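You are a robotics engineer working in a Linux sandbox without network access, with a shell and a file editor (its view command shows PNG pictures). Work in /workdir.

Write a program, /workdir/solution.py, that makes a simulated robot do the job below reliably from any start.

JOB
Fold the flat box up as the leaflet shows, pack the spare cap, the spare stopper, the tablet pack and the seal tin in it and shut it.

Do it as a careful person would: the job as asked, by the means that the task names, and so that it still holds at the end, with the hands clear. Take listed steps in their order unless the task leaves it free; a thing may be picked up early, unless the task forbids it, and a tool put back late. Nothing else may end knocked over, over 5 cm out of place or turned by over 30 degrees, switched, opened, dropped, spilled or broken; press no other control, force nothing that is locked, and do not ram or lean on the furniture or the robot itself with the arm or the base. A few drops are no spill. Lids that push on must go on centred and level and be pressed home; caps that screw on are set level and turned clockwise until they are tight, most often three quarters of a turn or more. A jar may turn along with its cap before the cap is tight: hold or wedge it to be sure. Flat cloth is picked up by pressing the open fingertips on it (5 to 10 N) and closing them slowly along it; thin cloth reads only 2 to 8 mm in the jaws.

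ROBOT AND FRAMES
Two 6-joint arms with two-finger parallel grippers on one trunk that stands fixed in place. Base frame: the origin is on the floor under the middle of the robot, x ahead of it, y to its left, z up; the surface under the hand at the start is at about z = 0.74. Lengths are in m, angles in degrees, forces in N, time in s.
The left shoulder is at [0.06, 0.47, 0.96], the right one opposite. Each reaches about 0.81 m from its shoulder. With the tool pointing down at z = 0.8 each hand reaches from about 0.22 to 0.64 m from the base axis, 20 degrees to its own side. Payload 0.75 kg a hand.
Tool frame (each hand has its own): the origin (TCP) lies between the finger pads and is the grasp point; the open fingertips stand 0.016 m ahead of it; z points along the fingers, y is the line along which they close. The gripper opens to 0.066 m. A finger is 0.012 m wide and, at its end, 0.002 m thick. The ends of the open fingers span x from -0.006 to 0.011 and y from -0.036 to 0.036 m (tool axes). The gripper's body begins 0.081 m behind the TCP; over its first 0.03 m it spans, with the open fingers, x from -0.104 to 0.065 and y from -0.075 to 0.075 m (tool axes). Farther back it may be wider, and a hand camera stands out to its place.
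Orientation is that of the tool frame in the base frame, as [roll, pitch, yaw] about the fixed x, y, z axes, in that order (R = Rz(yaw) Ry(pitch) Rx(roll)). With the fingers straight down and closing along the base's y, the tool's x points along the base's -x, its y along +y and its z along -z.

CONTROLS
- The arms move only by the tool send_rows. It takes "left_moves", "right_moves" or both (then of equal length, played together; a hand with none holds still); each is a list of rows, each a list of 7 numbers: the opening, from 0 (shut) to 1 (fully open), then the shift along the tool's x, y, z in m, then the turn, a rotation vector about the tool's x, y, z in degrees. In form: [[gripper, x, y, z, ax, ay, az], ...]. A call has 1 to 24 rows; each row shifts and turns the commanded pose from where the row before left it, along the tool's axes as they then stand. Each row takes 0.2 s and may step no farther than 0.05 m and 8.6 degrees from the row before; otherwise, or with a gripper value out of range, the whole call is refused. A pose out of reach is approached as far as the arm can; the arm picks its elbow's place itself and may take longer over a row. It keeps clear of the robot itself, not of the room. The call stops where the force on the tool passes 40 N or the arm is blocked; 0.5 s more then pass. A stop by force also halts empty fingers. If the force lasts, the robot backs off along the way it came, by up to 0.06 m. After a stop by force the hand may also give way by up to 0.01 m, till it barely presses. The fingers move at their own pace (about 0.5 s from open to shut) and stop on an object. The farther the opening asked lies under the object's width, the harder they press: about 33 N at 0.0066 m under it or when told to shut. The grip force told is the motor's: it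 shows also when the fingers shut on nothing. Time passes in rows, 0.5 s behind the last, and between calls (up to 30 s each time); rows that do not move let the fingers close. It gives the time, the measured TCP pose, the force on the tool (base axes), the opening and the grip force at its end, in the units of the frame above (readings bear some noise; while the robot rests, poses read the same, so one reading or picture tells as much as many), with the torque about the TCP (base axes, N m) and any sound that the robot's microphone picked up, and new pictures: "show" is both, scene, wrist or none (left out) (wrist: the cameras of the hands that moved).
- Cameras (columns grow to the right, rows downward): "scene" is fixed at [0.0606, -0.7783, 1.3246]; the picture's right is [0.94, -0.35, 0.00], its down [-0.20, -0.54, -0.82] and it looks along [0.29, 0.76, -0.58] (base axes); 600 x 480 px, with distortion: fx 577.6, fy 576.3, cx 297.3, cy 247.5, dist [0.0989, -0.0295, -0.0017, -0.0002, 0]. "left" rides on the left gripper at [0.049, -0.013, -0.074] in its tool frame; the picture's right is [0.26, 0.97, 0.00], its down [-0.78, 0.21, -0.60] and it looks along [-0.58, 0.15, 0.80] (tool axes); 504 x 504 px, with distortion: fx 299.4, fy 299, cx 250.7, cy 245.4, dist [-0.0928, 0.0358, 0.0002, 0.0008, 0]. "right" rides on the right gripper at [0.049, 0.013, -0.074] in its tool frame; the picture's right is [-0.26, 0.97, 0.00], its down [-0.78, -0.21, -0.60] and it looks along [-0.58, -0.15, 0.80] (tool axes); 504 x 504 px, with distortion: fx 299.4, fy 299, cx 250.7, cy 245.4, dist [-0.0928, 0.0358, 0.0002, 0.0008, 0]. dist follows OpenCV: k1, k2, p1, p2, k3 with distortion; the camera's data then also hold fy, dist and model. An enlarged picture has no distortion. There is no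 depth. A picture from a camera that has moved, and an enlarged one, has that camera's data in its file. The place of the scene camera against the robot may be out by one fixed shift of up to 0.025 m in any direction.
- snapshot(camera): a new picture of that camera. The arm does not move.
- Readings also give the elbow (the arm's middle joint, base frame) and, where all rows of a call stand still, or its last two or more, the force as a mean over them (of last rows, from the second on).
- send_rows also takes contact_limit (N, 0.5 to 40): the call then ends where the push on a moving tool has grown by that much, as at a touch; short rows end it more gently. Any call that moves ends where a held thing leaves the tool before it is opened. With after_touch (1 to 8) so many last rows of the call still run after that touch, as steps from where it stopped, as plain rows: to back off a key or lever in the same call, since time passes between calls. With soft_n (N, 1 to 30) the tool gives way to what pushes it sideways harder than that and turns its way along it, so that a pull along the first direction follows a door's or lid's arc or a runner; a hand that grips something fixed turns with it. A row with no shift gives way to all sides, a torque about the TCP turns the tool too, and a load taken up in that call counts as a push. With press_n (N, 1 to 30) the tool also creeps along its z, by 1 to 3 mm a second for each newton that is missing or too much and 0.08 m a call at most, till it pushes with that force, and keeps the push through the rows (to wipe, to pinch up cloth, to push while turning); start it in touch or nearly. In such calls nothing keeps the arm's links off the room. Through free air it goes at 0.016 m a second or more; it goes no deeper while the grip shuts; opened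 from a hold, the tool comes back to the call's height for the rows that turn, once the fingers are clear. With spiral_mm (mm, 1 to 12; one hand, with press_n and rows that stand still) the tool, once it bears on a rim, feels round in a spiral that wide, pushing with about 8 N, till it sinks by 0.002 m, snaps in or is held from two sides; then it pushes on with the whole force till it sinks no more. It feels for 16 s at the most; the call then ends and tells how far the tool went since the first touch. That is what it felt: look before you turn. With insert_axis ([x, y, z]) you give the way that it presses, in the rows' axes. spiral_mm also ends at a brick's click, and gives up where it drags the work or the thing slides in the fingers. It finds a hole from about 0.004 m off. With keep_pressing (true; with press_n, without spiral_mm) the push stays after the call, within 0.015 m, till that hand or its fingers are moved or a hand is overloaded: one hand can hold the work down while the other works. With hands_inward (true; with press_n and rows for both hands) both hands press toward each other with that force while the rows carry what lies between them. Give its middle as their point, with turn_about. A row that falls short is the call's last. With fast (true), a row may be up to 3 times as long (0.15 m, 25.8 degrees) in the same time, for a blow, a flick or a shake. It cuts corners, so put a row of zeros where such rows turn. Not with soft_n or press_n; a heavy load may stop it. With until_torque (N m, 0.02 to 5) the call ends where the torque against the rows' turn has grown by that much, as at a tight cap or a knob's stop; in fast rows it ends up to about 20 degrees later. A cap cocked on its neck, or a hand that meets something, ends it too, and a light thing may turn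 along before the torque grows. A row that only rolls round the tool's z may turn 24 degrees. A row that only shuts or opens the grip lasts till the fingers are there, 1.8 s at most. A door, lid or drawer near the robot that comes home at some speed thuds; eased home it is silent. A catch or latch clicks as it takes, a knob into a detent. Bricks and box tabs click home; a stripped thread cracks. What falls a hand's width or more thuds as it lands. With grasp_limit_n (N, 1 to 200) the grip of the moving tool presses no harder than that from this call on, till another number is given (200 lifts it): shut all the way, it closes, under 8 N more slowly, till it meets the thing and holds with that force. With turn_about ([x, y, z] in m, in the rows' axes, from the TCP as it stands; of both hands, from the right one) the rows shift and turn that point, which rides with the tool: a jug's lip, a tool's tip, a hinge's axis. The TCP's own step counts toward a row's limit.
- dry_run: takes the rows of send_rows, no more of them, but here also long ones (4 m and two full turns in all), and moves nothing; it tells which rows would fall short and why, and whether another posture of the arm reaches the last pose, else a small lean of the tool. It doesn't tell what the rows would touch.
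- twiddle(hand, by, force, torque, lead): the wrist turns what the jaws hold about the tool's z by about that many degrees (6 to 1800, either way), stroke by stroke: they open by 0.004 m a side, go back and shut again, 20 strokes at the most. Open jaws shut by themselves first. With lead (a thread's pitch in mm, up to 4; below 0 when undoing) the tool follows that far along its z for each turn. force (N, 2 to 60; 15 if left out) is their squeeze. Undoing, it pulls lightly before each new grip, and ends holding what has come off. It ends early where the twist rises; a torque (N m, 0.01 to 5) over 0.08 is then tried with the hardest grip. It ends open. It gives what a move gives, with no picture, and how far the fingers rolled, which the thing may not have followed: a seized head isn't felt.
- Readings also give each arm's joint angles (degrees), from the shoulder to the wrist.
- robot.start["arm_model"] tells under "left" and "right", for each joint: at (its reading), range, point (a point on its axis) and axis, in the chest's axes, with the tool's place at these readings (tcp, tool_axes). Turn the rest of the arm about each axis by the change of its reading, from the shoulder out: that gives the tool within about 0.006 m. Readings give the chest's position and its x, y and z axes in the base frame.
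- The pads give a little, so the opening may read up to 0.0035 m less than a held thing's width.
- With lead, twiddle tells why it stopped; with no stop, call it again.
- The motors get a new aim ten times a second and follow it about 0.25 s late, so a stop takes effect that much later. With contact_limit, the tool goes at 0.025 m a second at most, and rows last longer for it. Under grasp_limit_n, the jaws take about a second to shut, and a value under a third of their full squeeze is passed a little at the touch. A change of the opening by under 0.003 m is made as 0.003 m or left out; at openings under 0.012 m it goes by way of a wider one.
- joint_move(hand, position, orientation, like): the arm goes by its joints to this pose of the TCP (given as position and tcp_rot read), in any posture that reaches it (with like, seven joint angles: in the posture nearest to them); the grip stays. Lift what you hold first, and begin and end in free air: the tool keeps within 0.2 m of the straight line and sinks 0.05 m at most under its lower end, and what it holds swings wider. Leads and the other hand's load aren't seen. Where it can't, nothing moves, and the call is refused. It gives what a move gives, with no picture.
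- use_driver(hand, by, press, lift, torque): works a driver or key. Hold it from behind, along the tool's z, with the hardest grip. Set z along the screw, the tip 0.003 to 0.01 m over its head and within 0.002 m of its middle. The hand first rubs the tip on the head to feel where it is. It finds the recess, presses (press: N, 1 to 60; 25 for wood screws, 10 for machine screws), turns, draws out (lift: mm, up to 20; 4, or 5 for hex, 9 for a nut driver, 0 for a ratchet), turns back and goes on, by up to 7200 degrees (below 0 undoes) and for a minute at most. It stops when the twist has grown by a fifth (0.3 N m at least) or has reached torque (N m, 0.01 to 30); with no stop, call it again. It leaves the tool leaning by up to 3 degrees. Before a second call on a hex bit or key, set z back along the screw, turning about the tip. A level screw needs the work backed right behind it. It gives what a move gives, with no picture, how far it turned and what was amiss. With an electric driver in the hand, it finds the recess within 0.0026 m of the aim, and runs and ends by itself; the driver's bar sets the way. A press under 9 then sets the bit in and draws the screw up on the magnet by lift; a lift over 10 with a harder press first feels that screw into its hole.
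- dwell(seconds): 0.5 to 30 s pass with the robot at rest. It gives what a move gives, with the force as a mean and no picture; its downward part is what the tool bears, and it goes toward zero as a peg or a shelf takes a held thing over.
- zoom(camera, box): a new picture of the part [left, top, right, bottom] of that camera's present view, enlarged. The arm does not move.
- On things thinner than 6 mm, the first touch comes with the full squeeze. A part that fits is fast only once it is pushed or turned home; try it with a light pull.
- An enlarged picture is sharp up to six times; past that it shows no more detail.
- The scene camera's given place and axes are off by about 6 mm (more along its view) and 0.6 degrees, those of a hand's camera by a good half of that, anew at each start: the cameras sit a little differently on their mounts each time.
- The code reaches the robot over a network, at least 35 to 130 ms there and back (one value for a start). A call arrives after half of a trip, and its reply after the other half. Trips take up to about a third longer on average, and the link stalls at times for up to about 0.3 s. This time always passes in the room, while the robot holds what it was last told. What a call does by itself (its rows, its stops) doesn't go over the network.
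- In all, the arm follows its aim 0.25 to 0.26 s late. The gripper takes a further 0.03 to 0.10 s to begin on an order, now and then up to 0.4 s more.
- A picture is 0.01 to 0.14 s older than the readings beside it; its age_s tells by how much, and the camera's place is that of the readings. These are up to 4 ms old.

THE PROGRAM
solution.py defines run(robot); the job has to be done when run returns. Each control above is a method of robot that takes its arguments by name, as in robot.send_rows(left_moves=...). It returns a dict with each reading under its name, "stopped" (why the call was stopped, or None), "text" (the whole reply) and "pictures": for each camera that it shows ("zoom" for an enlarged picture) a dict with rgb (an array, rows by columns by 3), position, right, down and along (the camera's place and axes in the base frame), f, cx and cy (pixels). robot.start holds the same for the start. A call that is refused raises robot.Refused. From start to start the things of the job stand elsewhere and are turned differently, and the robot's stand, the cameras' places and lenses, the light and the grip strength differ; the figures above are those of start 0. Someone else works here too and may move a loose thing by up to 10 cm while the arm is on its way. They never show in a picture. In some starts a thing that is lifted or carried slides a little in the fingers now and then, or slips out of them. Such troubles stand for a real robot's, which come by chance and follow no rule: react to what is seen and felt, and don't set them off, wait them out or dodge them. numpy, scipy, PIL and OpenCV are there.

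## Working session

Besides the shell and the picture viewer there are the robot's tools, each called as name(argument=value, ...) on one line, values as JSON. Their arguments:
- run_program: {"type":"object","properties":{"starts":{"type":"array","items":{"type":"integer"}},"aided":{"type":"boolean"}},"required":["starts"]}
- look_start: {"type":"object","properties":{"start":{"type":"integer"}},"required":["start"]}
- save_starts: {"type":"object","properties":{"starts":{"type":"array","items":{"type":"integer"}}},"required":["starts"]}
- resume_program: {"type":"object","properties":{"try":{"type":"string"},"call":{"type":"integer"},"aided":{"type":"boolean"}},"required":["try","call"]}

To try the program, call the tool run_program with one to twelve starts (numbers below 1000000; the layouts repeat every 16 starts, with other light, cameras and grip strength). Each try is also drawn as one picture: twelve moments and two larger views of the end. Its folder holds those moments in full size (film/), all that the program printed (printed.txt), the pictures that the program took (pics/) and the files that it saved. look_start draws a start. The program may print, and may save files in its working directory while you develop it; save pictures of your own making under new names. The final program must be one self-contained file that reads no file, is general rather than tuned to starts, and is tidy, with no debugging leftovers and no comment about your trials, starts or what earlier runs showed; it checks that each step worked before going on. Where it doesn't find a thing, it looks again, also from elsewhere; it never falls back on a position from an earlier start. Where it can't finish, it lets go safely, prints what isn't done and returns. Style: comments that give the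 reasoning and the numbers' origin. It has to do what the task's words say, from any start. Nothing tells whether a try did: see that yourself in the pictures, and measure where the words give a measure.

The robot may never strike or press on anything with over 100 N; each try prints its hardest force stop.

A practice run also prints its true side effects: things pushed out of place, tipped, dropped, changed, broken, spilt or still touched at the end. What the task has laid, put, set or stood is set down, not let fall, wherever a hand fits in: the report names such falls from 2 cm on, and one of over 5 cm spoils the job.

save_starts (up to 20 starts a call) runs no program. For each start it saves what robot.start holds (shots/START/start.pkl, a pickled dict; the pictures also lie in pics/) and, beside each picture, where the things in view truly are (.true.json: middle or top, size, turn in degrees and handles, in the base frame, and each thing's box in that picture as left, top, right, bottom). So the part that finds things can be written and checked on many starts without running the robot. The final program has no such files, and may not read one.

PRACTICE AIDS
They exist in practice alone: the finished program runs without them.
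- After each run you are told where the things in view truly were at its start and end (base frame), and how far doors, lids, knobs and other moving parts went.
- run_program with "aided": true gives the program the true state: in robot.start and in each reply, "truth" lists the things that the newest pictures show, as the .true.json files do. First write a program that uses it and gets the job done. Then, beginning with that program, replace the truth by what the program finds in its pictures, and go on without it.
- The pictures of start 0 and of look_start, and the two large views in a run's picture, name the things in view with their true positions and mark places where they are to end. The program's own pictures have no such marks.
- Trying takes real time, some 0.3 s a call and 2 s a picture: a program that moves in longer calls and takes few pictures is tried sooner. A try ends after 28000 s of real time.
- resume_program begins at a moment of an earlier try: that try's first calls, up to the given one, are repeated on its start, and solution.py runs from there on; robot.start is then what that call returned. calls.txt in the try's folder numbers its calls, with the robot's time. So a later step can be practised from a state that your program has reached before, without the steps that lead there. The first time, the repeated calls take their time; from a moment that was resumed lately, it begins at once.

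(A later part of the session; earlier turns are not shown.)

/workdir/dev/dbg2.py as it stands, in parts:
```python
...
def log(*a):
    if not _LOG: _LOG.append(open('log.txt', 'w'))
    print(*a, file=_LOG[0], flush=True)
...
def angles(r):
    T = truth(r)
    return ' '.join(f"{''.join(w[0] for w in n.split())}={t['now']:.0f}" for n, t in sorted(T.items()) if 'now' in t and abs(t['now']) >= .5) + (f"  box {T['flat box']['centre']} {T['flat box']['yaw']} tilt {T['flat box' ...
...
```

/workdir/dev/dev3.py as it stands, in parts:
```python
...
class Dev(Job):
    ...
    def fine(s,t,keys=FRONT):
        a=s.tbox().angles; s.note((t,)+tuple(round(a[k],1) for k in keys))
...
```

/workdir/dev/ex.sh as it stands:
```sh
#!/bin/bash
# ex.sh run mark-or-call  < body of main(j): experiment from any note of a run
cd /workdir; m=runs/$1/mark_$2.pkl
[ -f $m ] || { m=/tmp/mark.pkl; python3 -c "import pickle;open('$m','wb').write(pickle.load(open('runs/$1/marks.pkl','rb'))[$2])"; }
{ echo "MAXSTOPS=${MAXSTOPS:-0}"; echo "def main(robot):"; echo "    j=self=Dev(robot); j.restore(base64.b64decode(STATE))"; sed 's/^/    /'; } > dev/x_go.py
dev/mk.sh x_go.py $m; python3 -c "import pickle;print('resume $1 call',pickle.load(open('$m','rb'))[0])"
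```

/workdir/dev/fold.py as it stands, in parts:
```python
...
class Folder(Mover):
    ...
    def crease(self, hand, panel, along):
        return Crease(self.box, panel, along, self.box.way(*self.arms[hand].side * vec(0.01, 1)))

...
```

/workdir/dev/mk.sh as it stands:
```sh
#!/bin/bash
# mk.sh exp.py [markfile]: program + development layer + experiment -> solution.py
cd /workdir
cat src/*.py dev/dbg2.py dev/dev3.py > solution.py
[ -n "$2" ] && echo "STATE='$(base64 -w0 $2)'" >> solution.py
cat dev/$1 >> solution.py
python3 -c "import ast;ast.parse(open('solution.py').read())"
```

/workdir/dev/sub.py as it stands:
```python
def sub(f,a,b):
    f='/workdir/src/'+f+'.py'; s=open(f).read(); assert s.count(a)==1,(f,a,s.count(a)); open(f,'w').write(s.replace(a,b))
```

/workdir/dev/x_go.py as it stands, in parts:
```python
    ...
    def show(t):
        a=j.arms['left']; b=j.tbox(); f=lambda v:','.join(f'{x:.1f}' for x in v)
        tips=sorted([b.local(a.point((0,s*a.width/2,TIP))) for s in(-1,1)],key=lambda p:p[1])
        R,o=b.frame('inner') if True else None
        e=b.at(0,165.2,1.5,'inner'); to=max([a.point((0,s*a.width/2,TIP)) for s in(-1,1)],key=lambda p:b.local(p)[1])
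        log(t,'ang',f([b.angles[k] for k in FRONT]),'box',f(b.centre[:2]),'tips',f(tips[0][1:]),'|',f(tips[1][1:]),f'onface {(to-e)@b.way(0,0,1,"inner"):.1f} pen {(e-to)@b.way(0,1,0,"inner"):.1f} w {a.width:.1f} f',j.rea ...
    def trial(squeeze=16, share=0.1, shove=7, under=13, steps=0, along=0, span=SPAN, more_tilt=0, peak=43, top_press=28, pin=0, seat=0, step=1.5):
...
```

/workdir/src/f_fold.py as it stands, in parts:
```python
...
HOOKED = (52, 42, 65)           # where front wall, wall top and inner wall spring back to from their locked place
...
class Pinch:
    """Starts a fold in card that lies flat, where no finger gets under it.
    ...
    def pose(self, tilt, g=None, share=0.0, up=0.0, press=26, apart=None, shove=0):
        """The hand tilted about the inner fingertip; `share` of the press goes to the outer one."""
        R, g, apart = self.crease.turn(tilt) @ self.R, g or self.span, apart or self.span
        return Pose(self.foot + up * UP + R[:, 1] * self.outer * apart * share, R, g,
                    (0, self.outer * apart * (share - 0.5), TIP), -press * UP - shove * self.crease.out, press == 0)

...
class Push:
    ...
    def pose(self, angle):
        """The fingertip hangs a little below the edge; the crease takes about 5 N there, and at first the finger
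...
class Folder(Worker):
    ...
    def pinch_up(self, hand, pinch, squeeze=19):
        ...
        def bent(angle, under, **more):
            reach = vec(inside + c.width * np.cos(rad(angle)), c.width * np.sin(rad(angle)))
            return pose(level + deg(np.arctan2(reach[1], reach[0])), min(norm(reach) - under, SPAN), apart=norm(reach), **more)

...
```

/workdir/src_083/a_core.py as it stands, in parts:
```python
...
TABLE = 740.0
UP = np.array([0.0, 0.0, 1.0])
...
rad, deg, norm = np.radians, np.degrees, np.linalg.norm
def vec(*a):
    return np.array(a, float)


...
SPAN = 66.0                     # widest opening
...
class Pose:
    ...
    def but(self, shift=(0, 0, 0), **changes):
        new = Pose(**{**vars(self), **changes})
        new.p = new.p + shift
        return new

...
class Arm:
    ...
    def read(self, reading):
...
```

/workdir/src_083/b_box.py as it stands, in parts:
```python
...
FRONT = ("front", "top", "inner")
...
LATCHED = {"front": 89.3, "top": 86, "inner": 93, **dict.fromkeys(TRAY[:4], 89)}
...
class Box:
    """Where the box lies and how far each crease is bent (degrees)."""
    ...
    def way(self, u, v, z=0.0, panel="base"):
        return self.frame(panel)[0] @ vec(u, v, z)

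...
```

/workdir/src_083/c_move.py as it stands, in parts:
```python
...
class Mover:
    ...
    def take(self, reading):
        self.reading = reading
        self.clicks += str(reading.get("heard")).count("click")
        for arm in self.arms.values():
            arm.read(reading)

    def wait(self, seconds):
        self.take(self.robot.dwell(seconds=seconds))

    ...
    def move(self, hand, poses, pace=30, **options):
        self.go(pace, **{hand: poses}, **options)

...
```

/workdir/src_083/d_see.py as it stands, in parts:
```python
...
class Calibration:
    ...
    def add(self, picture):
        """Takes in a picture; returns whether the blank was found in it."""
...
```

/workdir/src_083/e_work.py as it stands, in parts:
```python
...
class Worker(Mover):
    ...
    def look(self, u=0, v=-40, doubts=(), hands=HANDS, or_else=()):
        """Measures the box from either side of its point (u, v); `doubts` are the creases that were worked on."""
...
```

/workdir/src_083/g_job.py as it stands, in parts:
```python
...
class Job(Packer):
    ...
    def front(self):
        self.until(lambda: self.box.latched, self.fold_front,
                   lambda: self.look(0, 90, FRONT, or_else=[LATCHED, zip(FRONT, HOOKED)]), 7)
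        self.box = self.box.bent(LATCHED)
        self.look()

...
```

```bash
cd /workdir/dev; python3 - <<'E'
from sub import sub
sub('f_fold','''    def keys(self):
        return [self.pose(-7, share=1, up=4.5), self.pose(2, up=80), self.pose(0.72 * self.peak - 3 + (SPAN - self.span) / 2, apart=self.span - 11)]
''','''    def chord(self, angle, gap):
        """Slope and length of the line between the fingertips, `gap` apart on the flat card, at this angle of the panel."""
        width = self.crease.width
        out, up = gap - width + width * np.cos(rad(angle)), width * np.sin(rad(angle))
        return deg(np.arctan2(up, out)), np.hypot(out, up)

    def keys(self):
        slope, length = self.chord(self.peak, self.span - 6)
        return [self.pose(-7, share=1, up=4.5), self.pose(2, up=80), self.pose(slope - 3, apart=length)]
''')
sub('f_fold','''        inside = arm.width - c.width
''','''        gap = arm.width
''')
sub('f_fold','''            reach = vec(inside + c.width * np.cos(rad(angle)), c.width * np.sin(rad(angle)))
            return pose(level + deg(np.arctan2(reach[1], reach[0])), min(norm(reach) - under, SPAN), apart=norm(reach), **more)
''','''            slope, length = pinch.chord(angle, gap)
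            return pose(level + slope, min(length - under, SPAN), apart=length, **more)
''')
sub('f_fold','''        # Wide open, the grip may have no more than 15 N.  Where the edge has slipped before, the hand is shoved
        # harder against it, as hard as the table's friction holds the blank.
        shove = 10.5 if pinch.panel in self.pinched else 7
        self.pinched.add(pinch.panel)
''','''        # Wide open, the grip may have no more than 15 N.  If a whole pinch has left this panel flat, its edge has
        # slipped, and the hand is now shoved as hard against it as the table's friction holds the blank.
        shove, self.last_pinched = 10.5 if pinch.panel == self.last_pinched else 7, None
''')
sub('f_fold','''        self.move(hand, [clear.but(4 * UP), clear.but(70 * UP + 5 * c.out)], 15)
''','''        self.move(hand, [clear.but(4 * UP), clear.but(70 * UP + 5 * c.out)], 15)
        self.last_pinched = pinch.panel
''')
sub('f_fold','''class Folder(Worker):
''','''class Folder(Worker):
    last_pinched = None

''')
sub('g_job','or_else=[LATCHED, zip(FRONT, HOOKED)]), 7)','or_else=[LATCHED, zip(FRONT, HOOKED)]), 8)')
E
cd ..; sed -n '/^class Pinch/,/^class Push/p;/^class Folder/,/def push_over/p' src/f_fold.py
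cat > /tmp/body.txt <<'E'
j.take(robot.start)
OFF=0
j.box=Box(j.box.centre+j.box.way(0,OFF),j.box.yaw,j.box.angles)
j.pinch_up('left',Pinch(j.box,'left','inner',0),16); j.wait(2); j.fine('set')
j.box=j.box.bent({"top": 10, "inner": 6}); j.look(0, 90, FRONT, or_else=[LATCHED, zip(FRONT, HOOKED)])
j.front()
E
MAXSTOPS=5 dev/ex.sh 092_start128 273 < /tmp/body.txt
```

```text
class Pinch:
    """Starts a fold in card that lies flat, where no finger gets under it.

    One fingertip presses on the card inside the crease, the other stands on the table against the panel's edge.
    Closing them while the hand rolls up lifts the edge by friction.
    """

    def __init__(self, box, hand, panel, along, lean=0):
        self.panel = panel
        self.crease = c = Crease(Box(box.centre, box.yaw), hand, panel, along)
        self.R, self.outer = c.hand(0, lean, -1)
        # The inner wall's bend is shared by two creases, so the hand rolls farther.  On flat card the inner fingertip
        # would then slide and let the edge go; it is set at the foot of the wall top, which rises in front of it.
        self.peak, self.span = (36, 54) if panel == "inner" else (30, SPAN)
        # The outer fingertip lands 4.5 mm off the edge.
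        self.foot = c.at(c.width + 4.5 - self.span, 5 * np.sin(rad(lean)) + CARD / 2)

    def pose(self, tilt, g=None, share=0.0, up=0.0, press=26, apart=None, shove=0):
        """The hand tilted about the inner fingertip; `share` of the press goes to the outer one."""
        R, g, apart = self.crease.turn(tilt) @ self.R, g or self.span, apart or self.span
        return Pose(self.foot + up * UP + R[:, 1] * self.outer * apart * share, R, g,
                    (0, self.outer * apart * (share - 0.5), TIP), -press * UP - shove * self.crease.out, press == 0)

    def chord(self, angle, gap):
        """Slope and length of the line between the fingertips, `gap` apart on the flat card, at this angle of the panel."""
        width = self.crease.width
        out, up = gap - width + width * np.cos(rad(angle)), width * np.sin(rad(angle))
        return deg(np.arctan2(up, out)), np.hypot(out, up)

    def keys(self):
        slope, length = self.chord(self.peak, self.span - 6)
        return [self.pose(-7, share=1, up=4.5), self.pose(2, up=80), self.pose(slope - 3, apart=length)]


class Push:
class Folder(Worker):
    last_pinched = None

    def against(self, hand, poses, pace, share=0.7, **options):
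        """Moves one hand while the other, which pins the box, leans against its push."""
        held = self.arms[other(hand)].goal
        self.go(pace, **{hand: poses, other(hand): [held.but(push=held.push * UP - share * p.push * LEVEL) for p in poses]},
                **options)

    def pinch_up(self, hand, pinch, squeeze=19):
        arm, c, pose, peak, span = self.arms[hand], pinch.crease, pinch.pose, pinch.peak, pinch.span
        # Wide open, the grip may have no more than 15 N.  If a whole pinch has left this panel flat, its edge has
        # slipped, and the hand is now shoved as hard against it as the table's friction holds the blank.
        shove, self.last_pinched = 10.5 if pinch.panel == self.last_pinched else 7, None

        def heights():
            return np.array([arm.point((0, s * pinch.outer * arm.width / 2, TIP))[2] for s in (-1, 1)])

        self.hover(hand, pose(2, up=80, press=0))
        self.move(hand, pose(2, up=12, press=0), 20, free=True)
        # Both tips have to bear, which they do only within a degree of tilt; so each is first touched down alone.
        self.move(hand, [pose(2, press=0), pose(2)], 5)
        floor = heights()
        self.move(hand, pose(-7, share=1, up=4.5, press=22), 3)
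        floor[1] = heights()[1]
        level = deg((floor[1] - floor[0]) / span)
        for _ in range(4):
            self.move(hand, pose(level, share=0.2), 2)
            off = heights() - floor
            if off[0] < 0.25 and off[1] < 0.6:
                break
            level -= deg((off[1] - off[0] - 0.2) / span)
        self.move(hand, pose(level, span - 13, 0.1, apart=span - 5), 50, grasp_limit_n=14)
        self.note(("squeezed", round(level, 1), _, floor - TABLE, self.reading[hand + "_finger_force"]))
        gap = arm.width
        pinch.foot = pinch.foot + c.out * ((arm.point((0, -pinch.outer * arm.width / 2, TIP)) - pinch.foot) @ c.out)

        def bent(angle, under, **more):
            slope, length = pinch.chord(angle, gap)
            return pose(level + slope, min(length - under, SPAN), apart=length, **more)

        # The edge holds by friction up to about a degree for each newton of squeeze; the inner tip would slide
        # under so hard a squeeze, were the hand not shoved against it.
        self.move(hand, [bent(3, 10, shove=shove / 2), bent(7, 10, shove=shove)], 50)
        self.move(hand, [bent(a, 13, shove=shove, press=min(25 + a / 5, 28)) for a in np.arange(8, peak + 1, 1.5)],
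                  50, rest=5, grasp_limit_n=squeeze)
        self.note(("peak", self.reading[hand + "_finger_force"]))
        self.move(hand, [bent(0.73 * peak, 8, press=22), bent(peak / 3, 0, press=14), bent(peak / 5, -7, press=8)], 4)
        clear = bent(peak / 5, -9, press=0)
        self.move(hand, [clear.but(4 * UP), clear.but(70 * UP + 5 * c.out)], 15)
        self.last_pinched = pinch.panel

    def push_over(self, hand, push, top):
resume 092_start128 call 273
```

resume_program(try="092_start128", call=259, aided=true)

```text
start 128: the program ran to its end; ended at 762 s after 59 calls; force stops 0; side effects: none; picture: runs/095_start128/film.png
truly, at the start (base frame, m): flat box middle [0.297, 0.01, 0.741], turned 176.0 degrees; spare cap middle [0.323, 0.334, 0.752], turned 43.0 degrees; flat box inside top [0.297, 0.009, 0.743], turned 176.0 degrees; spare stopper middle [0.47, 0.203, 0.753], turned -141.0 degrees; tablet pack middle [0.313, -0.411, 0.75], turned -31.0 degrees; seal tin middle [0.435, -0.381, 0.749], turned 35.0 degrees; flat box front wall middle [0.304, 0.106, 0.741], turned to -0.0 degrees (shut 90.0, open 0.0); flat box wall top middle [0.305, 0.131, 0.741], turned to -0.0 degrees (shut 90.0, open 0.0); flat box left front ear middle [0.416, 0.1, 0.741], turned to -0.0 degrees (shut 90.0, open 0.0); flat box inner wall middle [0.307, 0.155, 0.741], turned to 0.0 degrees (shut 90.0, open 0.0); flat box left lid wing middle [0.388, -0.185, 0.741], turned to 0.0 degrees (shut 90.0, open 0.0); flat box left side middle [0.41, 0.003, 0.741], turned to 0.0 degrees (shut 90.0, open 0.0); flat box lid middle [0.285, -0.176, 0.741], turned to 0.0 degrees (shut 90.0, open 0.0); flat box lid flap middle [0.279, -0.262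, 0.741], turned to 0.0 degrees (shut 90.0, open 0.0); flat box left back ear middle [0.404, -0.092, 0.741], turned to 0.0 degrees (shut 90.0, open 0.0); flat box right front ear middle [0.191, 0.115, 0.741], turned to -0.0 degrees (shut 90.0, open 0.0)
truly, at the end (base frame, m): flat box middle [0.389, 0.032, 0.742], turned 170.0 degrees; spare cap middle [0.321, 0.434, 0.752], turned 73.0 degrees; flat box inside top [0.389, 0.031, 0.743], turned 170.0 degrees; spare stopper middle [0.471, 0.434, 0.753], turned -113.0 degrees; tablet pack middle [0.313, -0.411, 0.75], turned -31.0 degrees; seal tin middle [0.434, -0.436, 0.749], turned 20.0 degrees; flat box wall top middle [0.402, 0.102, 0.785], turned to 89.5 degrees (shut 90.0, open 0.0); flat box front wall middle [0.402, 0.106, 0.763], turned to 89.3 degrees (shut 90.0, open 0.0); flat box inner wall middle [0.401, 0.099, 0.763], turned to 89.6 degrees (shut 90.0, open 0.0); flat box lid middle [0.356, -0.151, 0.742], turned to -0.0 degrees (shut 90.0, open 0.0); flat box left front ear middle [0.465, 0.091, 0.763], turned to 89.5 degrees (shut 90.0, open 0.0); flat box right side middle [0.299, 0.049, 0.763], turned to 89.2 degrees (shut 90.0, open 0.0); flat box left back ear middle [0.443, -0.05, 0.763], turned to 86.9 degrees (shut 90.0, open 0.0); flat box back wall middle [0.372, -0.062, 0.742], turned to 0.0 degrees (shut 90.0, open 0.0); flat box right back ear middle [0.31, -0.026, 0.763], turned to 89.1 degrees (shut 90.0, open 0.0); flat box left lid wing middle [0.457, -0.172, 0.742], turned to 0.0 degrees (shut 90.0, open 0.0)
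truly, parts that move: flat box front wall turns from 90 (shut) to 0 (open) degrees: -0 at the start, -0.1 to 90.7 on the way, 89.3 at the end; flat box wall top turns from 90 (shut) to 0 (open) degrees: -0 at the start, -0 to 89.5 on the way, 89.5 at the end; flat box left front ear turns from 90 (shut) to 0 (open) degrees: -0 at the start, -0 to 108 on the way, 89.5 at the end; flat box inner wall turns from 90 (shut) to 0 (open) degrees: 0 at the start, 0 to 110.5 on the way, 89.6 at the end; flat box left lid wing turns from 90 (shut) to 0 (open) degrees: 0 at the start, 0 to 0.1 on the way, 0 at the end; flat box left side turns from 90 (shut) to 0 (open) degrees: 0 at the start, 0 to 89.2 on the way, 89.2 at the end; flat box lid turns from 90 (shut) to 0 (open) degrees: 0 at the start, 0 to 0 on the way, -0 at the end; flat box lid flap turns from 90 (shut) to 0 (open) degrees: 0 at the start, 0 to 0 on the way, 0 at the end
```

```bash
cd /workdir; d=$(ls -dt runs/*start128 | head -1); cut -c1-170 $d/log.txt; tail -2 $d/printed.txt | cut -c1-200
```

```text
280 ('squeezed', np.float64(-3.0), 0, array([ 2.5, -0.4]), 14.2) | sideN=73 frontEN=87 backEN=89 sideF=72 frontEF=84 backEF=87 | d -0,1 0 | l -2,122,2 e -2,1,-1 F -5,2,24
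283 ('peak', 16.7) | top=7 inner=27 | d 1,-3 -1 | l 0,115,3 e 0,-3,-0 F -9,13,29 w43
286 ('set', -0.1, 0.2, 10.2) | top=0 inner=10 | d 1,-4 -1 | l 1,123,73 e 1,-1,-0 F 2,-2,-6 w54
290 LOOK [389.4  39. ] -10.7 front=0 top=8(0) inner=2(10)
295 clamped | sideN=92 | d -3,-2 1 | r -94,-16,5 e -7,-4,1 F -4,-9,23 w2
298 under |  | d -3,-2 1 | l 38,160,3 e 0,2,-0 F -6,2,4 w36 r -94,-15,5 e -7,-3,1 F -4,-8,23 w2
301 rolled | front=90 top=68 inner=30 frontEN=90 sideF=87 frontEF=108 | d -2,-2 -0 | l 38,35,46 e -0,-1,0 F -5,3,9 w36 r -93,-15,5 e -6,-3,1 F -2,-3,22 w2
305 LOOK [386.4  36.3] -10.6 front=48 top=38(35) inner=10(14) sideN=72(92)
308 hooked | inner=65 frontEF=93 | d 1,1 -0 | l 39,45,27 e 1,7,-3 F -8,3,6 w45 r -91,-11,5 e -6,-2,0 F -4,-2,21 w2
309 (89, 92, 45) | front=87 top=78 inner=70 frontEF=89 | d 1,2 1 | l 40,52,21 e 2,8,-0 F -8,2,6 w38 r -91,-11,5 e -6,-2,0 F -1,6,22 w2
310 (90, 92, 60) | inner=76 | d 1,2 1 | l 39,55,17 e 1,4,1 F 2,-4,6 w31 r -91,-11,5 e -6,-2,0 F 0,4,21 w2
311 pinched | inner=84 | d 2,3 1 | l 38,69,17 e 0,0,-0 F 0,1,2 w20 r -90,-11,5 e -6,-2,0 F -0,1,23 w2
318 ('pressed', 0) | front=91 top=72 inner=108 sideN=88 sideF=88 | d 1,-1 1 | l 39,70,17 e 1,1,-0 F -2,2,1 w9 r -61,67,49 e -1,-1,-0 F 1,-2,25 w0
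   SOUND 319 heard click, click
320 ('opened', 2) | top=88 inner=91 | d 1,-1 1 | l 38,69,16 e 0,0,-1 F -4,3,1 w18 r -61,66,47 e -1,-2,-2 F 1,-6,24 w0
327 LOOK [386.8  36.2] -10.2 front=90 top=89 inner=94(90)
332 LOOK [386.5  33.9] -10.4 
```

```bash
cd /workdir; (cd dev; python3 -c "
from sub import sub
sub('f_fold','(36, 54) if panel','(35, 54) if panel')"); sed -i 's/^OFF=0/OFF=4/' /tmp/body.txt; MAXSTOPS=5 dev/ex.sh 092_start128 273 < /tmp/body.txt
```

```text
resume 092_start128 call 273
```

resume_program(try="092_start128", call=259, aided=true)

```text
start 128: the program ran to its end; ended at 762 s after 58 calls; force stops 0; side effects: none; picture: runs/096_start128/film.png
truly, at the start (base frame, m): flat box middle [0.297, 0.01, 0.741], turned 176.0 degrees; spare cap middle [0.323, 0.334, 0.752], turned 43.0 degrees; flat box inside top [0.297, 0.009, 0.743], turned 176.0 degrees; spare stopper middle [0.47, 0.203, 0.753], turned -141.0 degrees; tablet pack middle [0.313, -0.411, 0.75], turned -31.0 degrees; seal tin middle [0.435, -0.381, 0.749], turned 35.0 degrees; flat box front wall middle [0.304, 0.106, 0.741], turned to -0.0 degrees (shut 90.0, open 0.0); flat box wall top middle [0.305, 0.131, 0.741], turned to -0.0 degrees (shut 90.0, open 0.0); flat box left front ear middle [0.416, 0.1, 0.741], turned to -0.0 degrees (shut 90.0, open 0.0); flat box inner wall middle [0.307, 0.155, 0.741], turned to 0.0 degrees (shut 90.0, open 0.0); flat box left lid wing middle [0.388, -0.185, 0.741], turned to 0.0 degrees (shut 90.0, open 0.0); flat box left side middle [0.41, 0.003, 0.741], turned to 0.0 degrees (shut 90.0, open 0.0); flat box lid middle [0.285, -0.176, 0.741], turned to 0.0 degrees (shut 90.0, open 0.0); flat box lid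 flap middle [0.279, -0.262, 0.741], turned to 0.0 degrees (shut 90.0, open 0.0); flat box left back ear middle [0.404, -0.092, 0.741], turned to 0.0 degrees (shut 90.0, open 0.0); flat box right front ear middle [0.191, 0.115, 0.741], turned to -0.0 degrees (shut 90.0, open 0.0)
truly, at the end (base frame, m): flat box middle [0.388, 0.031, 0.742], turned 170.0 degrees; spare cap middle [0.321, 0.434, 0.752], turned 73.0 degrees; flat box inside top [0.388, 0.03, 0.743], turned 170.0 degrees; spare stopper middle [0.471, 0.434, 0.753], turned -113.0 degrees; tablet pack middle [0.313, -0.411, 0.75], turned -31.0 degrees; seal tin middle [0.434, -0.436, 0.749], turned 20.0 degrees; flat box wall top middle [0.4, 0.102, 0.785], turned to 90.1 degrees (shut 90.0, open 0.0); flat box front wall middle [0.4, 0.105, 0.763], turned to 89.3 degrees (shut 90.0, open 0.0); flat box inner wall middle [0.399, 0.098, 0.763], turned to 89.0 degrees (shut 90.0, open 0.0); flat box lid middle [0.356, -0.152, 0.742], turned to -0.0 degrees (shut 90.0, open 0.0); flat box left front ear middle [0.464, 0.09, 0.763], turned to 89.5 degrees (shut 90.0, open 0.0); flat box right side middle [0.297, 0.047, 0.763], turned to 89.2 degrees (shut 90.0, open 0.0); flat box left back ear middle [0.442, -0.051, 0.763], turned to 86.9 degrees (shut 90.0, open 0.0); flat box back wall middle [0.372, -0.063, 0.742], turned to 0.0 degrees (shut 90.0, open 0.0); flat box right back ear middle [0.309, -0.027, 0.763], turned to 89.1 degrees (shut 90.0, open 0.0); flat box left lid wing middle [0.458, -0.172, 0.742], turned to 0.1 degrees (shut 90.0, open 0.0)
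truly, parts that move: flat box front wall turns from 90 (shut) to 0 (open) degrees: -0 at the start, -0.1 to 90.7 on the way, 89.3 at the end; flat box wall top turns from 90 (shut) to 0 (open) degrees: -0 at the start, -0.3 to 90.1 on the way, 90.1 at the end; flat box left front ear turns from 90 (shut) to 0 (open) degrees: -0 at the start, -0 to 106.6 on the way, 89.5 at the end; flat box inner wall turns from 90 (shut) to 0 (open) degrees: 0 at the start, 0 to 109.8 on the way, 89 at the end; flat box left lid wing turns from 90 (shut) to 0 (open) degrees: 0 at the start, 0 to 0.1 on the way, 0.1 at the end; flat box left side turns from 90 (shut) to 0 (open) degrees: 0 at the start, 0 to 89.2 on the way, 89.2 at the end; flat box lid turns from 90 (shut) to 0 (open) degrees: 0 at the start, 0 to 0 on the way, -0 at the end; flat box lid flap turns from 90 (shut) to 0 (open) degrees: 0 at the start, 0 to 0 on the way, 0 at the end
```

```bash
cd /workdir; d=$(ls -dt runs/*start128 | head -1); cut -c1-150 $d/log.txt | grep -v "^3[01]. (\|clamped\|under"; tail -2 $d/printed.txt | cut -c1-200; sed -i 's/^OFF=4/OFF=-4.5/; /^j.front()/d' /tmp/body.txt; MAXSTOPS=5 dev/ex.sh 092_start128 273 < /tmp/body.txt
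```

```text
280 ('squeezed', np.float64(-2.9), 0, array([ 2.4, -0.3]), 2.8) | sideN=73 frontEN=87 backEN=89 sideF=72 frontEF=84 backEF=87 | d -0,-3 0 | l -2,121,2
282 ('peak', 15.9) | top=2 inner=30 | d 0,-6 0 | l -0,116,3 e -0,-3,-0 F -8,14,30 w38
285 ('set', -0.0, -0.3, 11.0) | top=-0 inner=11 | d 1,-7 0 | l -0,124,74 e -0,-0,1 F 0,-0,-6 w51
289 LOOK [390.   39.4] -10.4 front=0 top=2(-0) inner=9(11)
300 rolled | front=90 top=68 inner=36 frontEN=90 sideF=88 frontEF=106 | d -2,-3 0 | l 35,35,42 e -3,-0,-3 F -7,4,9 w36 r -94,-15,5 e -7,-3,1 F -3,-5,2
304 LOOK [385.8  35.1] -10.2 front=48 top=40(36) inner=12(18) sideN=73(92)
307 hooked | inner=65 sideF=87 frontEF=94 | d 1,2 0 | l 39,44,25 e 1,5,-4 F -4,0,6 w45 r -90,-9,5 e -7,-2,1 F -2,-2,22 w2
310 pinched | inner=92 | d 1,3 0 | l 38,71,14 e -0,2,-3 F 8,-4,2 w16 r -90,-9,5 e -6,-2,0 F 1,3,23 w2
   SOUND 318 heard click, click
326 LOOK [385.7  35.4] -9.8 front=90 top=89 inner=94(89)
331 LOOK [385.3  33.2] -9.9 
resume 092_start128 call 273
```

resume_program(try="092_start128", call=259, aided=true)

```text
start 128: the program ran to its end; ended at 658 s after 16 calls; force stops 0; side effects: none; picture: runs/097_start128/film.png
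truly, at the start (base frame, m): flat box middle [0.297, 0.01, 0.741], turned 176.0 degrees; spare cap middle [0.323, 0.334, 0.752], turned 43.0 degrees; flat box inside top [0.297, 0.009, 0.743], turned 176.0 degrees; spare stopper middle [0.47, 0.203, 0.753], turned -141.0 degrees; tablet pack middle [0.313, -0.411, 0.75], turned -31.0 degrees; seal tin middle [0.435, -0.381, 0.749], turned 35.0 degrees; flat box front wall middle [0.304, 0.106, 0.741], turned to -0.0 degrees (shut 90.0, open 0.0); flat box wall top middle [0.305, 0.131, 0.741], turned to -0.0 degrees (shut 90.0, open 0.0); flat box left front ear middle [0.416, 0.1, 0.741], turned to -0.0 degrees (shut 90.0, open 0.0); flat box inner wall middle [0.307, 0.155, 0.741], turned to 0.0 degrees (shut 90.0, open 0.0); flat box left lid wing middle [0.388, -0.185, 0.741], turned to 0.0 degrees (shut 90.0, open 0.0); flat box left side middle [0.41, 0.003, 0.741], turned to 0.0 degrees (shut 90.0, open 0.0); flat box lid middle [0.285, -0.176, 0.741], turned to 0.0 degrees (shut 90.0, open 0.0); flat box lid flap middle [0.279, -0.262, 0.741], turned to 0.0 degrees (shut 90.0, open 0.0); flat box left back ear middle [0.404, -0.092, 0.741], turned to 0.0 degrees (shut 90.0, open 0.0); flat box right front ear middle [0.191, 0.115, 0.741], turned to -0.0 degrees (shut 90.0, open 0.0)
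truly, at the end (base frame, m): flat box middle [0.393, 0.035, 0.742], turned 170.0 degrees; spare cap middle [0.321, 0.434, 0.752], turned 73.0 degrees; flat box inside top [0.393, 0.033, 0.743], turned 170.0 degrees; spare stopper middle [0.471, 0.434, 0.753], turned -113.0 degrees; tablet pack middle [0.313, -0.411, 0.75], turned -31.0 degrees; seal tin middle [0.434, -0.436, 0.749], turned 20.0 degrees; flat box left back ear middle [0.454, -0.049, 0.769], turned to 86.9 degrees (shut 90.0, open 0.0); flat box right back ear middle [0.307, -0.022, 0.769], turned to 89.0 degrees (shut 90.0, open 0.0); flat box left side middle [0.49, 0.017, 0.762], turned to 72.2 degrees (shut 90.0, open 0.0); flat box back wall middle [0.376, -0.059, 0.741], turned to 0.0 degrees (shut 90.0, open 0.0); flat box left front ear middle [0.478, 0.094, 0.77], turned to 84.3 degrees (shut 90.0, open 0.0); flat box right side middle [0.297, 0.052, 0.762], turned to 72.7 degrees (shut 90.0, open 0.0); flat box inner wall middle [0.419, 0.178, 0.742], turned to 0.7 degrees (shut 90.0, open 0.0); flat box right front ear middle [0.335, 0.119, 0.77], turned to 86.9 degrees (shut 90.0, open 0.0); flat box wall top middle [0.415, 0.154, 0.742], turned to 0.5 degrees (shut 90.0, open 0.0); flat box front wall middle [0.41, 0.129, 0.742], turned to -0.0 degrees (shut 90.0, open 0.0)
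truly, parts that move: flat box front wall turns from 90 (shut) to 0 (open) degrees: -0 at the start, -0.1 to -0 on the way, -0 at the end; flat box wall top turns from 90 (shut) to 0 (open) degrees: -0 at the start, -0 to 3.5 on the way, 0.5 at the end; flat box left front ear turns from 90 (shut) to 0 (open) degrees: -0 at the start, -0 to 84.4 on the way, 84.3 at the end; flat box inner wall turns from 90 (shut) to 0 (open) degrees: 0 at the start, 0 to 3.1 on the way, 0.7 at the end; flat box left lid wing turns from 90 (shut) to 0 (open) degrees: 0 at the start, 0 to 0.1 on the way, 0.1 at the end; flat box left side turns from 90 (shut) to 0 (open) degrees: 0 at the start, 0 to 72.2 on the way, 72.2 at the end; flat box lid turns from 90 (shut) to 0 (open) degrees: 0 at the start, 0 to 0 on the way, 0 at the end; flat box lid flap turns from 90 (shut) to 0 (open) degrees: 0 at the start, 0 to 0 on the way, 0 at the end
```

```bash
cd /workdir; d=$(ls -dt runs/*start128 | head -1); cut -c1-170 $d/log.txt; tail -2 $d/printed.txt | cut -c1-200
```

```text
280 ('squeezed', np.float64(-3.1), 0, array([ 2.5, -0.4]), 13.6) | sideN=73 frontEN=87 backEN=89 sideF=72 frontEF=84 backEF=87 | d 1,4 0 | l -2,124,2 e -2,3,-1 F -4,3,23 
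282 ('peak', 0.0) |  | d 0,3 0 | l -1,113,-0 e -1,-5,-3 F -3,10,24 w34
285 ('set', -0.0, 0.5, 0.7) |  | d 2,0 0 | l 1,122,73 e 1,-2,-0 F 2,-1,-5 w60
289 LOOK [390.9  38.3] -10.4 front=1 top=0 inner=2
```

```bash
cd /workdir/dev; python3 - <<'E'
from sub import sub
sub('f_fold','''        # The inner wall's bend is shared by two creases, so the hand rolls farther.  On flat card the inner fingertip
        # would then slide and let the edge go; it is set at the foot of the wall top, which rises in front of it.
        self.peak, self.span = (35, 54) if panel''','''        # The inner wall would share its bend with the wall top, 7 mm before it.  The hand would then have to roll so far
        # that the inner fingertip slides and lets the edge go; so that fingertip stands on the wall top itself.
        self.peak, self.span = (33, 51) if panel''')
sub('f_fold','''        # Wide open, the grip may have no more than 15 N.  If a whole pinch has left this panel flat, its edge has
        # slipped, and the hand is now shoved as hard against it as the table's friction holds the blank.
        shove, self.last_pinched = 10.5 if pinch.panel == self.last_pinched else 7, None
''','''        # If a whole pinch has left this panel flat, the outer tip has stood on its edge or slipped off it.  Wide open,
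        # the grip may have no more than 15 N, so the hand is now shoved as hard as the table's friction holds the blank.
        farther, shove = (2, 10.5) if pinch.panel == self.last_pinched else (0, 7)
        pinch.foot, self.last_pinched = pinch.foot + farther * c.out, None
''')
sub('f_fold','pose(level, span - 13, 0.1, apart=span - 5)','pose(level, span - 13 - farther, 0.1, apart=span - 5)')
E
cd ..; sed -i 's/^OFF=-4.5/OFF=-8/' /tmp/body.txt; echo "j.front()" >> /tmp/body.txt;  MAXSTOPS=5 dev/ex.sh 092_start128 273 < /tmp/body.txt
```

```text
resume 092_start128 call 273
```

resume_program(try="092_start128", call=259, aided=true)

```text
start 128: the program ran to its end; ended at 837 s after 88 calls; force stops 0; side effects: none; picture: runs/098_start128/film.png
truly, at the start (base frame, m): flat box middle [0.297, 0.01, 0.741], turned 176.0 degrees; spare cap middle [0.323, 0.334, 0.752], turned 43.0 degrees; flat box inside top [0.297, 0.009, 0.743], turned 176.0 degrees; spare stopper middle [0.47, 0.203, 0.753], turned -141.0 degrees; tablet pack middle [0.313, -0.411, 0.75], turned -31.0 degrees; seal tin middle [0.435, -0.381, 0.749], turned 35.0 degrees; flat box front wall middle [0.304, 0.106, 0.741], turned to -0.0 degrees (shut 90.0, open 0.0); flat box wall top middle [0.305, 0.131, 0.741], turned to -0.0 degrees (shut 90.0, open 0.0); flat box left front ear middle [0.416, 0.1, 0.741], turned to -0.0 degrees (shut 90.0, open 0.0); flat box inner wall middle [0.307, 0.155, 0.741], turned to 0.0 degrees (shut 90.0, open 0.0); flat box left lid wing middle [0.388, -0.185, 0.741], turned to 0.0 degrees (shut 90.0, open 0.0); flat box left side middle [0.41, 0.003, 0.741], turned to 0.0 degrees (shut 90.0, open 0.0); flat box lid middle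 [0.285, -0.176, 0.741], turned to 0.0 degrees (shut 90.0, open 0.0); flat box lid flap middle [0.279, -0.262, 0.741], turned to 0.0 degrees (shut 90.0, open 0.0); flat box left back ear middle [0.404, -0.092, 0.741], turned to 0.0 degrees (shut 90.0, open 0.0); flat box right front ear middle [0.191, 0.115, 0.741], turned to -0.0 degrees (shut 90.0, open 0.0)
truly, at the end (base frame, m): flat box middle [0.387, 0.014, 0.742], turned 172.0 degrees; spare cap middle [0.321, 0.434, 0.752], turned 73.0 degrees; flat box inside top [0.387, 0.013, 0.743], turned 172.0 degrees; spare stopper middle [0.471, 0.434, 0.753], turned -113.0 degrees; tablet pack middle [0.313, -0.411, 0.75], turned -31.0 degrees; seal tin middle [0.434, -0.436, 0.749], turned 20.0 degrees; flat box wall top middle [0.397, 0.085, 0.785], turned to 89.5 degrees (shut 90.0, open 0.0); flat box front wall middle [0.398, 0.088, 0.763], turned to 89.3 degrees (shut 90.0, open 0.0); flat box inner wall middle [0.397, 0.081, 0.763], turned to 89.6 degrees (shut 90.0, open 0.0); flat box lid middle [0.361, -0.17, 0.742], turned to 0.0 degrees (shut 90.0, open 0.0); flat box left front ear middle [0.461, 0.075, 0.763], turned to 89.5 degrees (shut 90.0, open 0.0); flat box left back ear middle [0.444, -0.067, 0.763], turned to 86.8 degrees (shut 90.0, open 0.0); flat box right side middle [0.296, 0.027, 0.763], turned to 89.2 degrees (shut 90.0, open 0.0); flat box back wall middle [0.373, -0.081, 0.742], turned to -0.0 degrees (shut 90.0, open 0.0); flat box right back ear middle [0.31, -0.047, 0.763], turned to 89.0 degrees (shut 90.0, open 0.0); flat box left lid wing middle [0.462, -0.188, 0.742], turned to 0.0 degrees (shut 90.0, open 0.0)
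truly, parts that move: flat box front wall turns from 90 (shut) to 0 (open) degrees: -0 at the start, -0.2 to 90.7 on the way, 89.3 at the end; flat box wall top turns from 90 (shut) to 0 (open) degrees: -0 at the start, -0.3 to 89.5 on the way, 89.5 at the end; flat box left front ear turns from 90 (shut) to 0 (open) degrees: -0 at the start, -0 to 107.5 on the way, 89.5 at the end; flat box inner wall turns from 90 (shut) to 0 (open) degrees: 0 at the start, -0.4 to 110.2 on the way, 89.6 at the end; flat box left lid wing turns from 90 (shut) to 0 (open) degrees: 0 at the start, 0 to 0.1 on the way, 0 at the end; flat box left side turns from 90 (shut) to 0 (open) degrees: 0 at the start, 0 to 89.2 on the way, 89.2 at the end; flat box lid turns from 90 (shut) to 0 (open) degrees: 0 at the start, 0 to 0 on the way, 0 at the end; flat box lid flap turns from 90 (shut) to 0 (open) degrees: 0 at the start, 0 to 0 on the way, 0 at the end
```

```bash
cd /workdir; d=$(ls -dt runs/*start128 | head -1); cut -c1-170 $d/log.txt; tail -2 $d/printed.txt | cut -c1-200
```

```text
280 ('squeezed', np.float64(-3.3), 0, array([ 2.6, -0.4]), 14.5) | sideN=73 frontEN=87 backEN=89 sideF=72 frontEF=84 backEF=87 | d 1,7 0 | l -2,128,2 e -2,4,-1 F -9,5,26 
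282 ('peak', 0.1) |  | d 0,6 0 | l -2,116,0 e -2,-6,-3 F -0,6,25 w34
285 ('set', -0.0, 0.5, 0.2) |  | d 3,4 -1 | l 1,125,73 e 1,-1,-0 F 3,-2,-4 w59
289 LOOK [391.6  38.1] -10.6 front=1 top=0 inner=1
296 ('squeezed', np.float64(-2.9), 0, array([ 2.1, -0.4]), 13.2) |  | d 1,1 -0 | l -2,125,2 e -2,-1,-1 F -2,1,23 w42
298 ('peak', 0.0) | inner=2 | d 1,-7 1 | l -3,108,-1 e -3,-14,-4 F -3,9,23 w26
304 LOOK [391.2  30.4] -9.8 front=1 top=0 inner=1
311 ('squeezed', np.float64(-3.0), 0, array([ 2.3, -0.3]), 14.2) |  | d 1,0 -0 | l -2,125,2 e -2,-1,-1 F -5,2,24 w43
313 ('peak', 14.2) | top=6 inner=28 | d 2,-11 1 | l -2,109,3 e -2,-12,0 F -7,13,27 w42
319 LOOK [390.9  21.5] -9.2 front=1 top=0 inner=8
324 clamped | top=-0 inner=9 sideN=92 | d -3,-2 0 | r -95,-14,5 e -8,-2,1 F -3,-6,25 w2
327 under |  | d -3,-2 0 | l 39,159,3 e 1,1,-1 F -7,0,5 w36 r -95,-14,5 e -8,-2,0 F -4,-7,24 w2
330 rolled | front=90 top=68 inner=32 frontEN=90 sideF=88 frontEF=107 | d -2,-2 0 | l 36,35,44 e -2,-0,-1 F -7,3,11 w36 r -94,-14,5 e -7,-2,0 F -3,-3,23 w2
334 LOOK [387.5  17.8] -9.1 front=48(50) top=39(36) inner=10(15) sideN=73(92)
337 hooked | inner=66 frontEF=93 | d 1,2 0 | l 40,45,25 e 2,6,-4 F -9,4,6 w45 r -91,-9,5 e -7,-1,0 F -4,-4,22 w2
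338 (89, 92, 45) | front=87 top=75 inner=73 frontEF=89 | d 1,2 0 | l 40,52,20 e 2,8,-1 F -8,4,4 w38 r -91,-9,5 e -7,-1,0 F -1,4,22 w2
339 (90, 92, 60) | top=78 inner=77 | d 0,3 0 | l 40,55,17 e 2,4,1 F 0,-3,6 w30 r -91,-9,5 e -7,-1,0 F -0,4,23 w2
340 pinched | inner=91 | d 0,4 1 | l 39,71,14 e 1,2,-3 F 3,0,0 w16 r -91,-9,5 e -7,-1,0 F -4,-5,22 w2
   SOUND 347 heard click, click
347 ('pressed', 2) | front=91 top=79 inner=101 sideN=89 | d -1,-0 1 | l 37,70,14 e -1,1,-3 F -2,1,0 w9 r -60,68,48 e -0,-0,-1 F 0,-3,23 w0
349 ('opened', 2) | top=87 inner=92 | d -2,-1 1 | l 37,70,14 e -1,1,-3 F 4,-2,-0 w18 r -60,68,48 e 0,-1,-1 F 2,11,24 w0
356 LOOK [385.1  18.1] -8.3 front=90 top=88 inner=94(90)
361 LOOK [384.6  15.8] -8.4 
```

```bash
cd /workdir; python3 - <<'E'
s=open('/tmp/pinch_exp.txt').read()
s=s.replace("seat=0, step=1.5):","seat=0, step=1.5, slow=0, quiet=1):")
s=s.replace("for a in np.arange(8, peak + 1, step)]","for a in (np.r_[8:14:1.5,14:26:slow,26:peak+1:1.5] if slow else np.arange(8, peak + 1, step))]")
s=s.replace("grasp_limit_n=14)","grasp_limit_n=min(14,squeeze))")
s=s.replace("    show(f'level {level:.1f} {floor-TABLE}')\n","").replace("    show(7)\n","").replace("show('touch')","pass").replace("show('seated')","pass")
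s=s.replace("pinch.foot=pinch.foot+c.out*(SPAN-span)","pinch.foot=pinch.foot+c.out*(pinch.span-span-1.5)")
s=s.replace("return t.angles['top']+t.angles['inner']>5","return t.angles['top']+t.angles['inner']>2.5")
open('/tmp/pinch_exp.txt','w').write(s)
E
(cat /tmp/pinch_exp.txt; cat <<'E'
for k in (dict(),dict(shove=10.5),dict(seat=1),dict(slow=0.4),dict(slow=0.4,shove=10.5),dict(slow=0.4,shove=13,pin=20)):
    log(k)
    if trial(12,span=51,peak=33,**k): break
E
) > /tmp/body.txt; MAXSTOPS=5 dev/ex.sh 092_start128 273 < /tmp/body.txt
```

```text
resume 092_start128 call 273
```

resume_program(try="092_start128", call=259, aided=true)

```text
start 128: the program ran to its end; ended at 650 s after 12 calls; force stops 0; side effects: none; picture: runs/099_start128/film.png
truly, at the start (base frame, m): flat box middle [0.297, 0.01, 0.741], turned 176.0 degrees; spare cap middle [0.323, 0.334, 0.752], turned 43.0 degrees; flat box inside top [0.297, 0.009, 0.743], turned 176.0 degrees; spare stopper middle [0.47, 0.203, 0.753], turned -141.0 degrees; tablet pack middle [0.313, -0.411, 0.75], turned -31.0 degrees; seal tin middle [0.435, -0.381, 0.749], turned 35.0 degrees; flat box front wall middle [0.304, 0.106, 0.741], turned to -0.0 degrees (shut 90.0, open 0.0); flat box wall top middle [0.305, 0.131, 0.741], turned to -0.0 degrees (shut 90.0, open 0.0); flat box left front ear middle [0.416, 0.1, 0.741], turned to -0.0 degrees (shut 90.0, open 0.0); flat box inner wall middle [0.307, 0.155, 0.741], turned to 0.0 degrees (shut 90.0, open 0.0); flat box left lid wing middle [0.388, -0.185, 0.741], turned to 0.0 degrees (shut 90.0, open 0.0); flat box left side middle [0.41, 0.003, 0.741], turned to 0.0 degrees (shut 90.0, open 0.0); flat box lid middle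 [0.285, -0.176, 0.741], turned to 0.0 degrees (shut 90.0, open 0.0); flat box lid flap middle [0.279, -0.262, 0.741], turned to 0.0 degrees (shut 90.0, open 0.0); flat box left back ear middle [0.404, -0.092, 0.741], turned to 0.0 degrees (shut 90.0, open 0.0); flat box right front ear middle [0.191, 0.115, 0.741], turned to -0.0 degrees (shut 90.0, open 0.0)
truly, at the end (base frame, m): flat box middle [0.393, 0.037, 0.742], turned 170.0 degrees; spare cap middle [0.321, 0.434, 0.752], turned 73.0 degrees; flat box inside top [0.392, 0.035, 0.743], turned 170.0 degrees; tablet pack middle [0.313, -0.411, 0.75], turned -31.0 degrees; seal tin middle [0.434, -0.436, 0.749], turned 20.0 degrees; flat box inner wall middle [0.419, 0.179, 0.744], turned to 7.0 degrees (shut 90.0, open 0.0); flat box wall top middle [0.414, 0.156, 0.742], turned to 0.1 degrees (shut 90.0, open 0.0); flat box front wall middle [0.41, 0.131, 0.742], turned to -0.0 degrees (shut 90.0, open 0.0); flat box right front ear middle [0.335, 0.121, 0.77], turned to 86.9 degrees (shut 90.0, open 0.0); flat box left front ear middle [0.477, 0.096, 0.77], turned to 84.3 degrees (shut 90.0, open 0.0); flat box right side middle [0.296, 0.054, 0.762], turned to 72.7 degrees (shut 90.0, open 0.0); flat box left side middle [0.489, 0.019, 0.762], turned to 72.2 degrees (shut 90.0, open 0.0); flat box lid flap middle [0.344, -0.231, 0.742], turned to 0.0 degrees (shut 90.0, open 0.0); flat box right back ear middle [0.307, -0.02, 0.769], turned to 89.1 degrees (shut 90.0, open 0.0); flat box left back ear middle [0.453, -0.047, 0.769], turned to 87.0 degrees (shut 90.0, open 0.0); flat box back wall middle [0.376, -0.057, 0.742], turned to -0.0 degrees (shut 90.0, open 0.0)
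truly, parts that move: flat box front wall turns from 90 (shut) to 0 (open) degrees: -0 at the start, -0.1 to -0 on the way, -0 at the end; flat box wall top turns from 90 (shut) to 0 (open) degrees: -0 at the start, -0 to 10.1 on the way, 0.1 at the end; flat box left front ear turns from 90 (shut) to 0 (open) degrees: -0 at the start, -0 to 84.4 on the way, 84.3 at the end; flat box inner wall turns from 90 (shut) to 0 (open) degrees: 0 at the start, 0 to 21.9 on the way, 7 at the end; flat box left lid wing turns from 90 (shut) to 0 (open) degrees: 0 at the start, 0 to 0.1 on the way, 0.1 at the end; flat box left side turns from 90 (shut) to 0 (open) degrees: 0 at the start, 0 to 72.2 on the way, 72.2 at the end; flat box lid turns from 90 (shut) to 0 (open) degrees: 0 at the start, 0 to 0 on the way, 0 at the end; flat box lid flap turns from 90 (shut) to 0 (open) degrees: 0 at the start, 0 to 0 on the way, 0 at the end
```

```bash
cd /workdir; d=$(ls -dt runs/*start128 | head -1); cut -c1-150 $d/log.txt; tail -2 $d/printed.txt | cut -c1-200
```

```text
{}
squeezed ang -0.0,0.2,0.1 box 390.4,41.5 tips 119.8,2.2 | 164.4,-0.1 onface -1.8 pen 0.9 w 44.6 f 10.4 F 1.6,-0.1,25.4
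peak ang -0.1,10.1,21.9 box 390.4,41.5 tips 119.1,3.1 | 158.0,22.7 onface -0.9 pen 1.6 w 43.6 f 11.4 F -8.7,14.6,31.4
set ang -0.0,0.1,7.0 box 391.4,39.5 tips 120.3,72.1 | 174.0,75.0 onface 66.7 pen -17.5 w 53.8 f 0.1 F 1.5,-0.9,-4.9
```

```bash
cd /workdir; (cat /tmp/pinch_exp.txt; cat <<'E'
for sq,sh in ((5,3),(7,3),(7,7),(9,7)):
    log(sq,sh)
    if trial(sq,span=51,peak=33,shove=sh): break
E
) > /tmp/body.txt; MAXSTOPS=5 dev/ex.sh 092_start128 273 < /tmp/body.txt
```

```text
resume 092_start128 call 273
```

resume_program(try="092_start128", call=259, aided=true)

```text
start 128: the program ran to its end; ended at 650 s after 12 calls; force stops 0; side effects: none; picture: runs/100_start128/film.png
truly, at the start (base frame, m): flat box middle [0.297, 0.01, 0.741], turned 176.0 degrees; spare cap middle [0.323, 0.334, 0.752], turned 43.0 degrees; flat box inside top [0.297, 0.009, 0.743], turned 176.0 degrees; spare stopper middle [0.47, 0.203, 0.753], turned -141.0 degrees; tablet pack middle [0.313, -0.411, 0.75], turned -31.0 degrees; seal tin middle [0.435, -0.381, 0.749], turned 35.0 degrees; flat box front wall middle [0.304, 0.106, 0.741], turned to -0.0 degrees (shut 90.0, open 0.0); flat box wall top middle [0.305, 0.131, 0.741], turned to -0.0 degrees (shut 90.0, open 0.0); flat box left front ear middle [0.416, 0.1, 0.741], turned to -0.0 degrees (shut 90.0, open 0.0); flat box inner wall middle [0.307, 0.155, 0.741], turned to 0.0 degrees (shut 90.0, open 0.0); flat box left lid wing middle [0.388, -0.185, 0.741], turned to 0.0 degrees (shut 90.0, open 0.0); flat box left side middle [0.41, 0.003, 0.741], turned to 0.0 degrees (shut 90.0, open 0.0); flat box lid middle [0.285, -0.176, 0.741], turned to 0.0 degrees (shut 90.0, open 0.0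); flat box lid flap middle [0.279, -0.262, 0.741], turned to 0.0 degrees (shut 90.0, open 0.0); flat box left back ear middle [0.404, -0.092, 0.741], turned to 0.0 degrees (shut 90.0, open 0.0); flat box right front ear middle [0.191, 0.115, 0.741], turned to -0.0 degrees (shut 90.0, open 0.0)
truly, at the end (base frame, m): flat box middle [0.393, 0.036, 0.742], turned 170.0 degrees; spare cap middle [0.321, 0.434, 0.752], turned 73.0 degrees; flat box inside top [0.392, 0.034, 0.743], turned 170.0 degrees; tablet pack middle [0.313, -0.411, 0.75], turned -31.0 degrees; seal tin middle [0.434, -0.436, 0.749], turned 20.0 degrees; flat box inner wall middle [0.419, 0.178, 0.744], turned to 6.4 degrees (shut 90.0, open 0.0); flat box wall top middle [0.415, 0.155, 0.742], turned to 0.4 degrees (shut 90.0, open 0.0); flat box front wall middle [0.41, 0.13, 0.742], turned to -0.1 degrees (shut 90.0, open 0.0); flat box right front ear middle [0.335, 0.12, 0.77], turned to 87.0 degrees (shut 90.0, open 0.0); flat box left front ear middle [0.477, 0.095, 0.77], turned to 84.4 degrees (shut 90.0, open 0.0); flat box right side middle [0.296, 0.054, 0.762], turned to 72.7 degrees (shut 90.0, open 0.0); flat box left side middle [0.489, 0.018, 0.762], turned to 72.2 degrees (shut 90.0, open 0.0); flat box lid flap middle [0.343, -0.232, 0.742], turned to 0.0 degrees (shut 90.0, open 0.0); flat box right back ear middle [0.307, -0.021, 0.769], turned to 89.1 degrees (shut 90.0, open 0.0); flat box left back ear middle [0.453, -0.049, 0.769], turned to 87.0 degrees (shut 90.0, open 0.0); flat box back wall middle [0.375, -0.058, 0.742], turned to 0.0 degrees (shut 90.0, open 0.0)
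truly, parts that move: flat box front wall turns from 90 (shut) to 0 (open) degrees: -0 at the start, -0.1 to -0 on the way, -0.1 at the end; flat box wall top turns from 90 (shut) to 0 (open) degrees: -0 at the start, -0 to 11.7 on the way, 0.4 at the end; flat box left front ear turns from 90 (shut) to 0 (open) degrees: -0 at the start, -0 to 84.4 on the way, 84.4 at the end; flat box inner wall turns from 90 (shut) to 0 (open) degrees: 0 at the start, 0 to 20.1 on the way, 6.4 at the end; flat box left lid wing turns from 90 (shut) to 0 (open) degrees: 0 at the start, 0 to 0.1 on the way, 0.1 at the end; flat box left side turns from 90 (shut) to 0 (open) degrees: 0 at the start, 0 to 72.2 on the way, 72.2 at the end; flat box lid turns from 90 (shut) to 0 (open) degrees: 0 at the start, 0 to 0 on the way, 0 at the end; flat box lid flap turns from 90 (shut) to 0 (open) degrees: 0 at the start, 0 to 0 on the way, 0 at the end
```

```bash
cd /workdir; d=$(ls -dt runs/*start128 | head -1); cut -c1-150 $d/log.txt; tail -2 $d/printed.txt | cut -c1-200
```

```text
5 3
squeezed ang -0.0,0.2,0.0 box 390.4,41.5 tips 119.3,2.2 | 164.1,0.1 onface -1.6 pen 1.1 w 44.9 f 6.8 F -4.4,2.4,23.6
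peak ang -0.1,11.7,20.1 box 390.4,41.5 tips 118.7,3.1 | 157.8,23.1 onface -0.6 pen 1.7 w 43.9 f 4.3 F -9.3,11.4,30.8
set ang -0.1,0.4,6.4 box 391.4,38.5 tips 120.1,72.3 | 174.5,75.5 onface 67.6 pen -17.6 w 54.5 f 0.1 F 1.6,-0.9,-4.8
```

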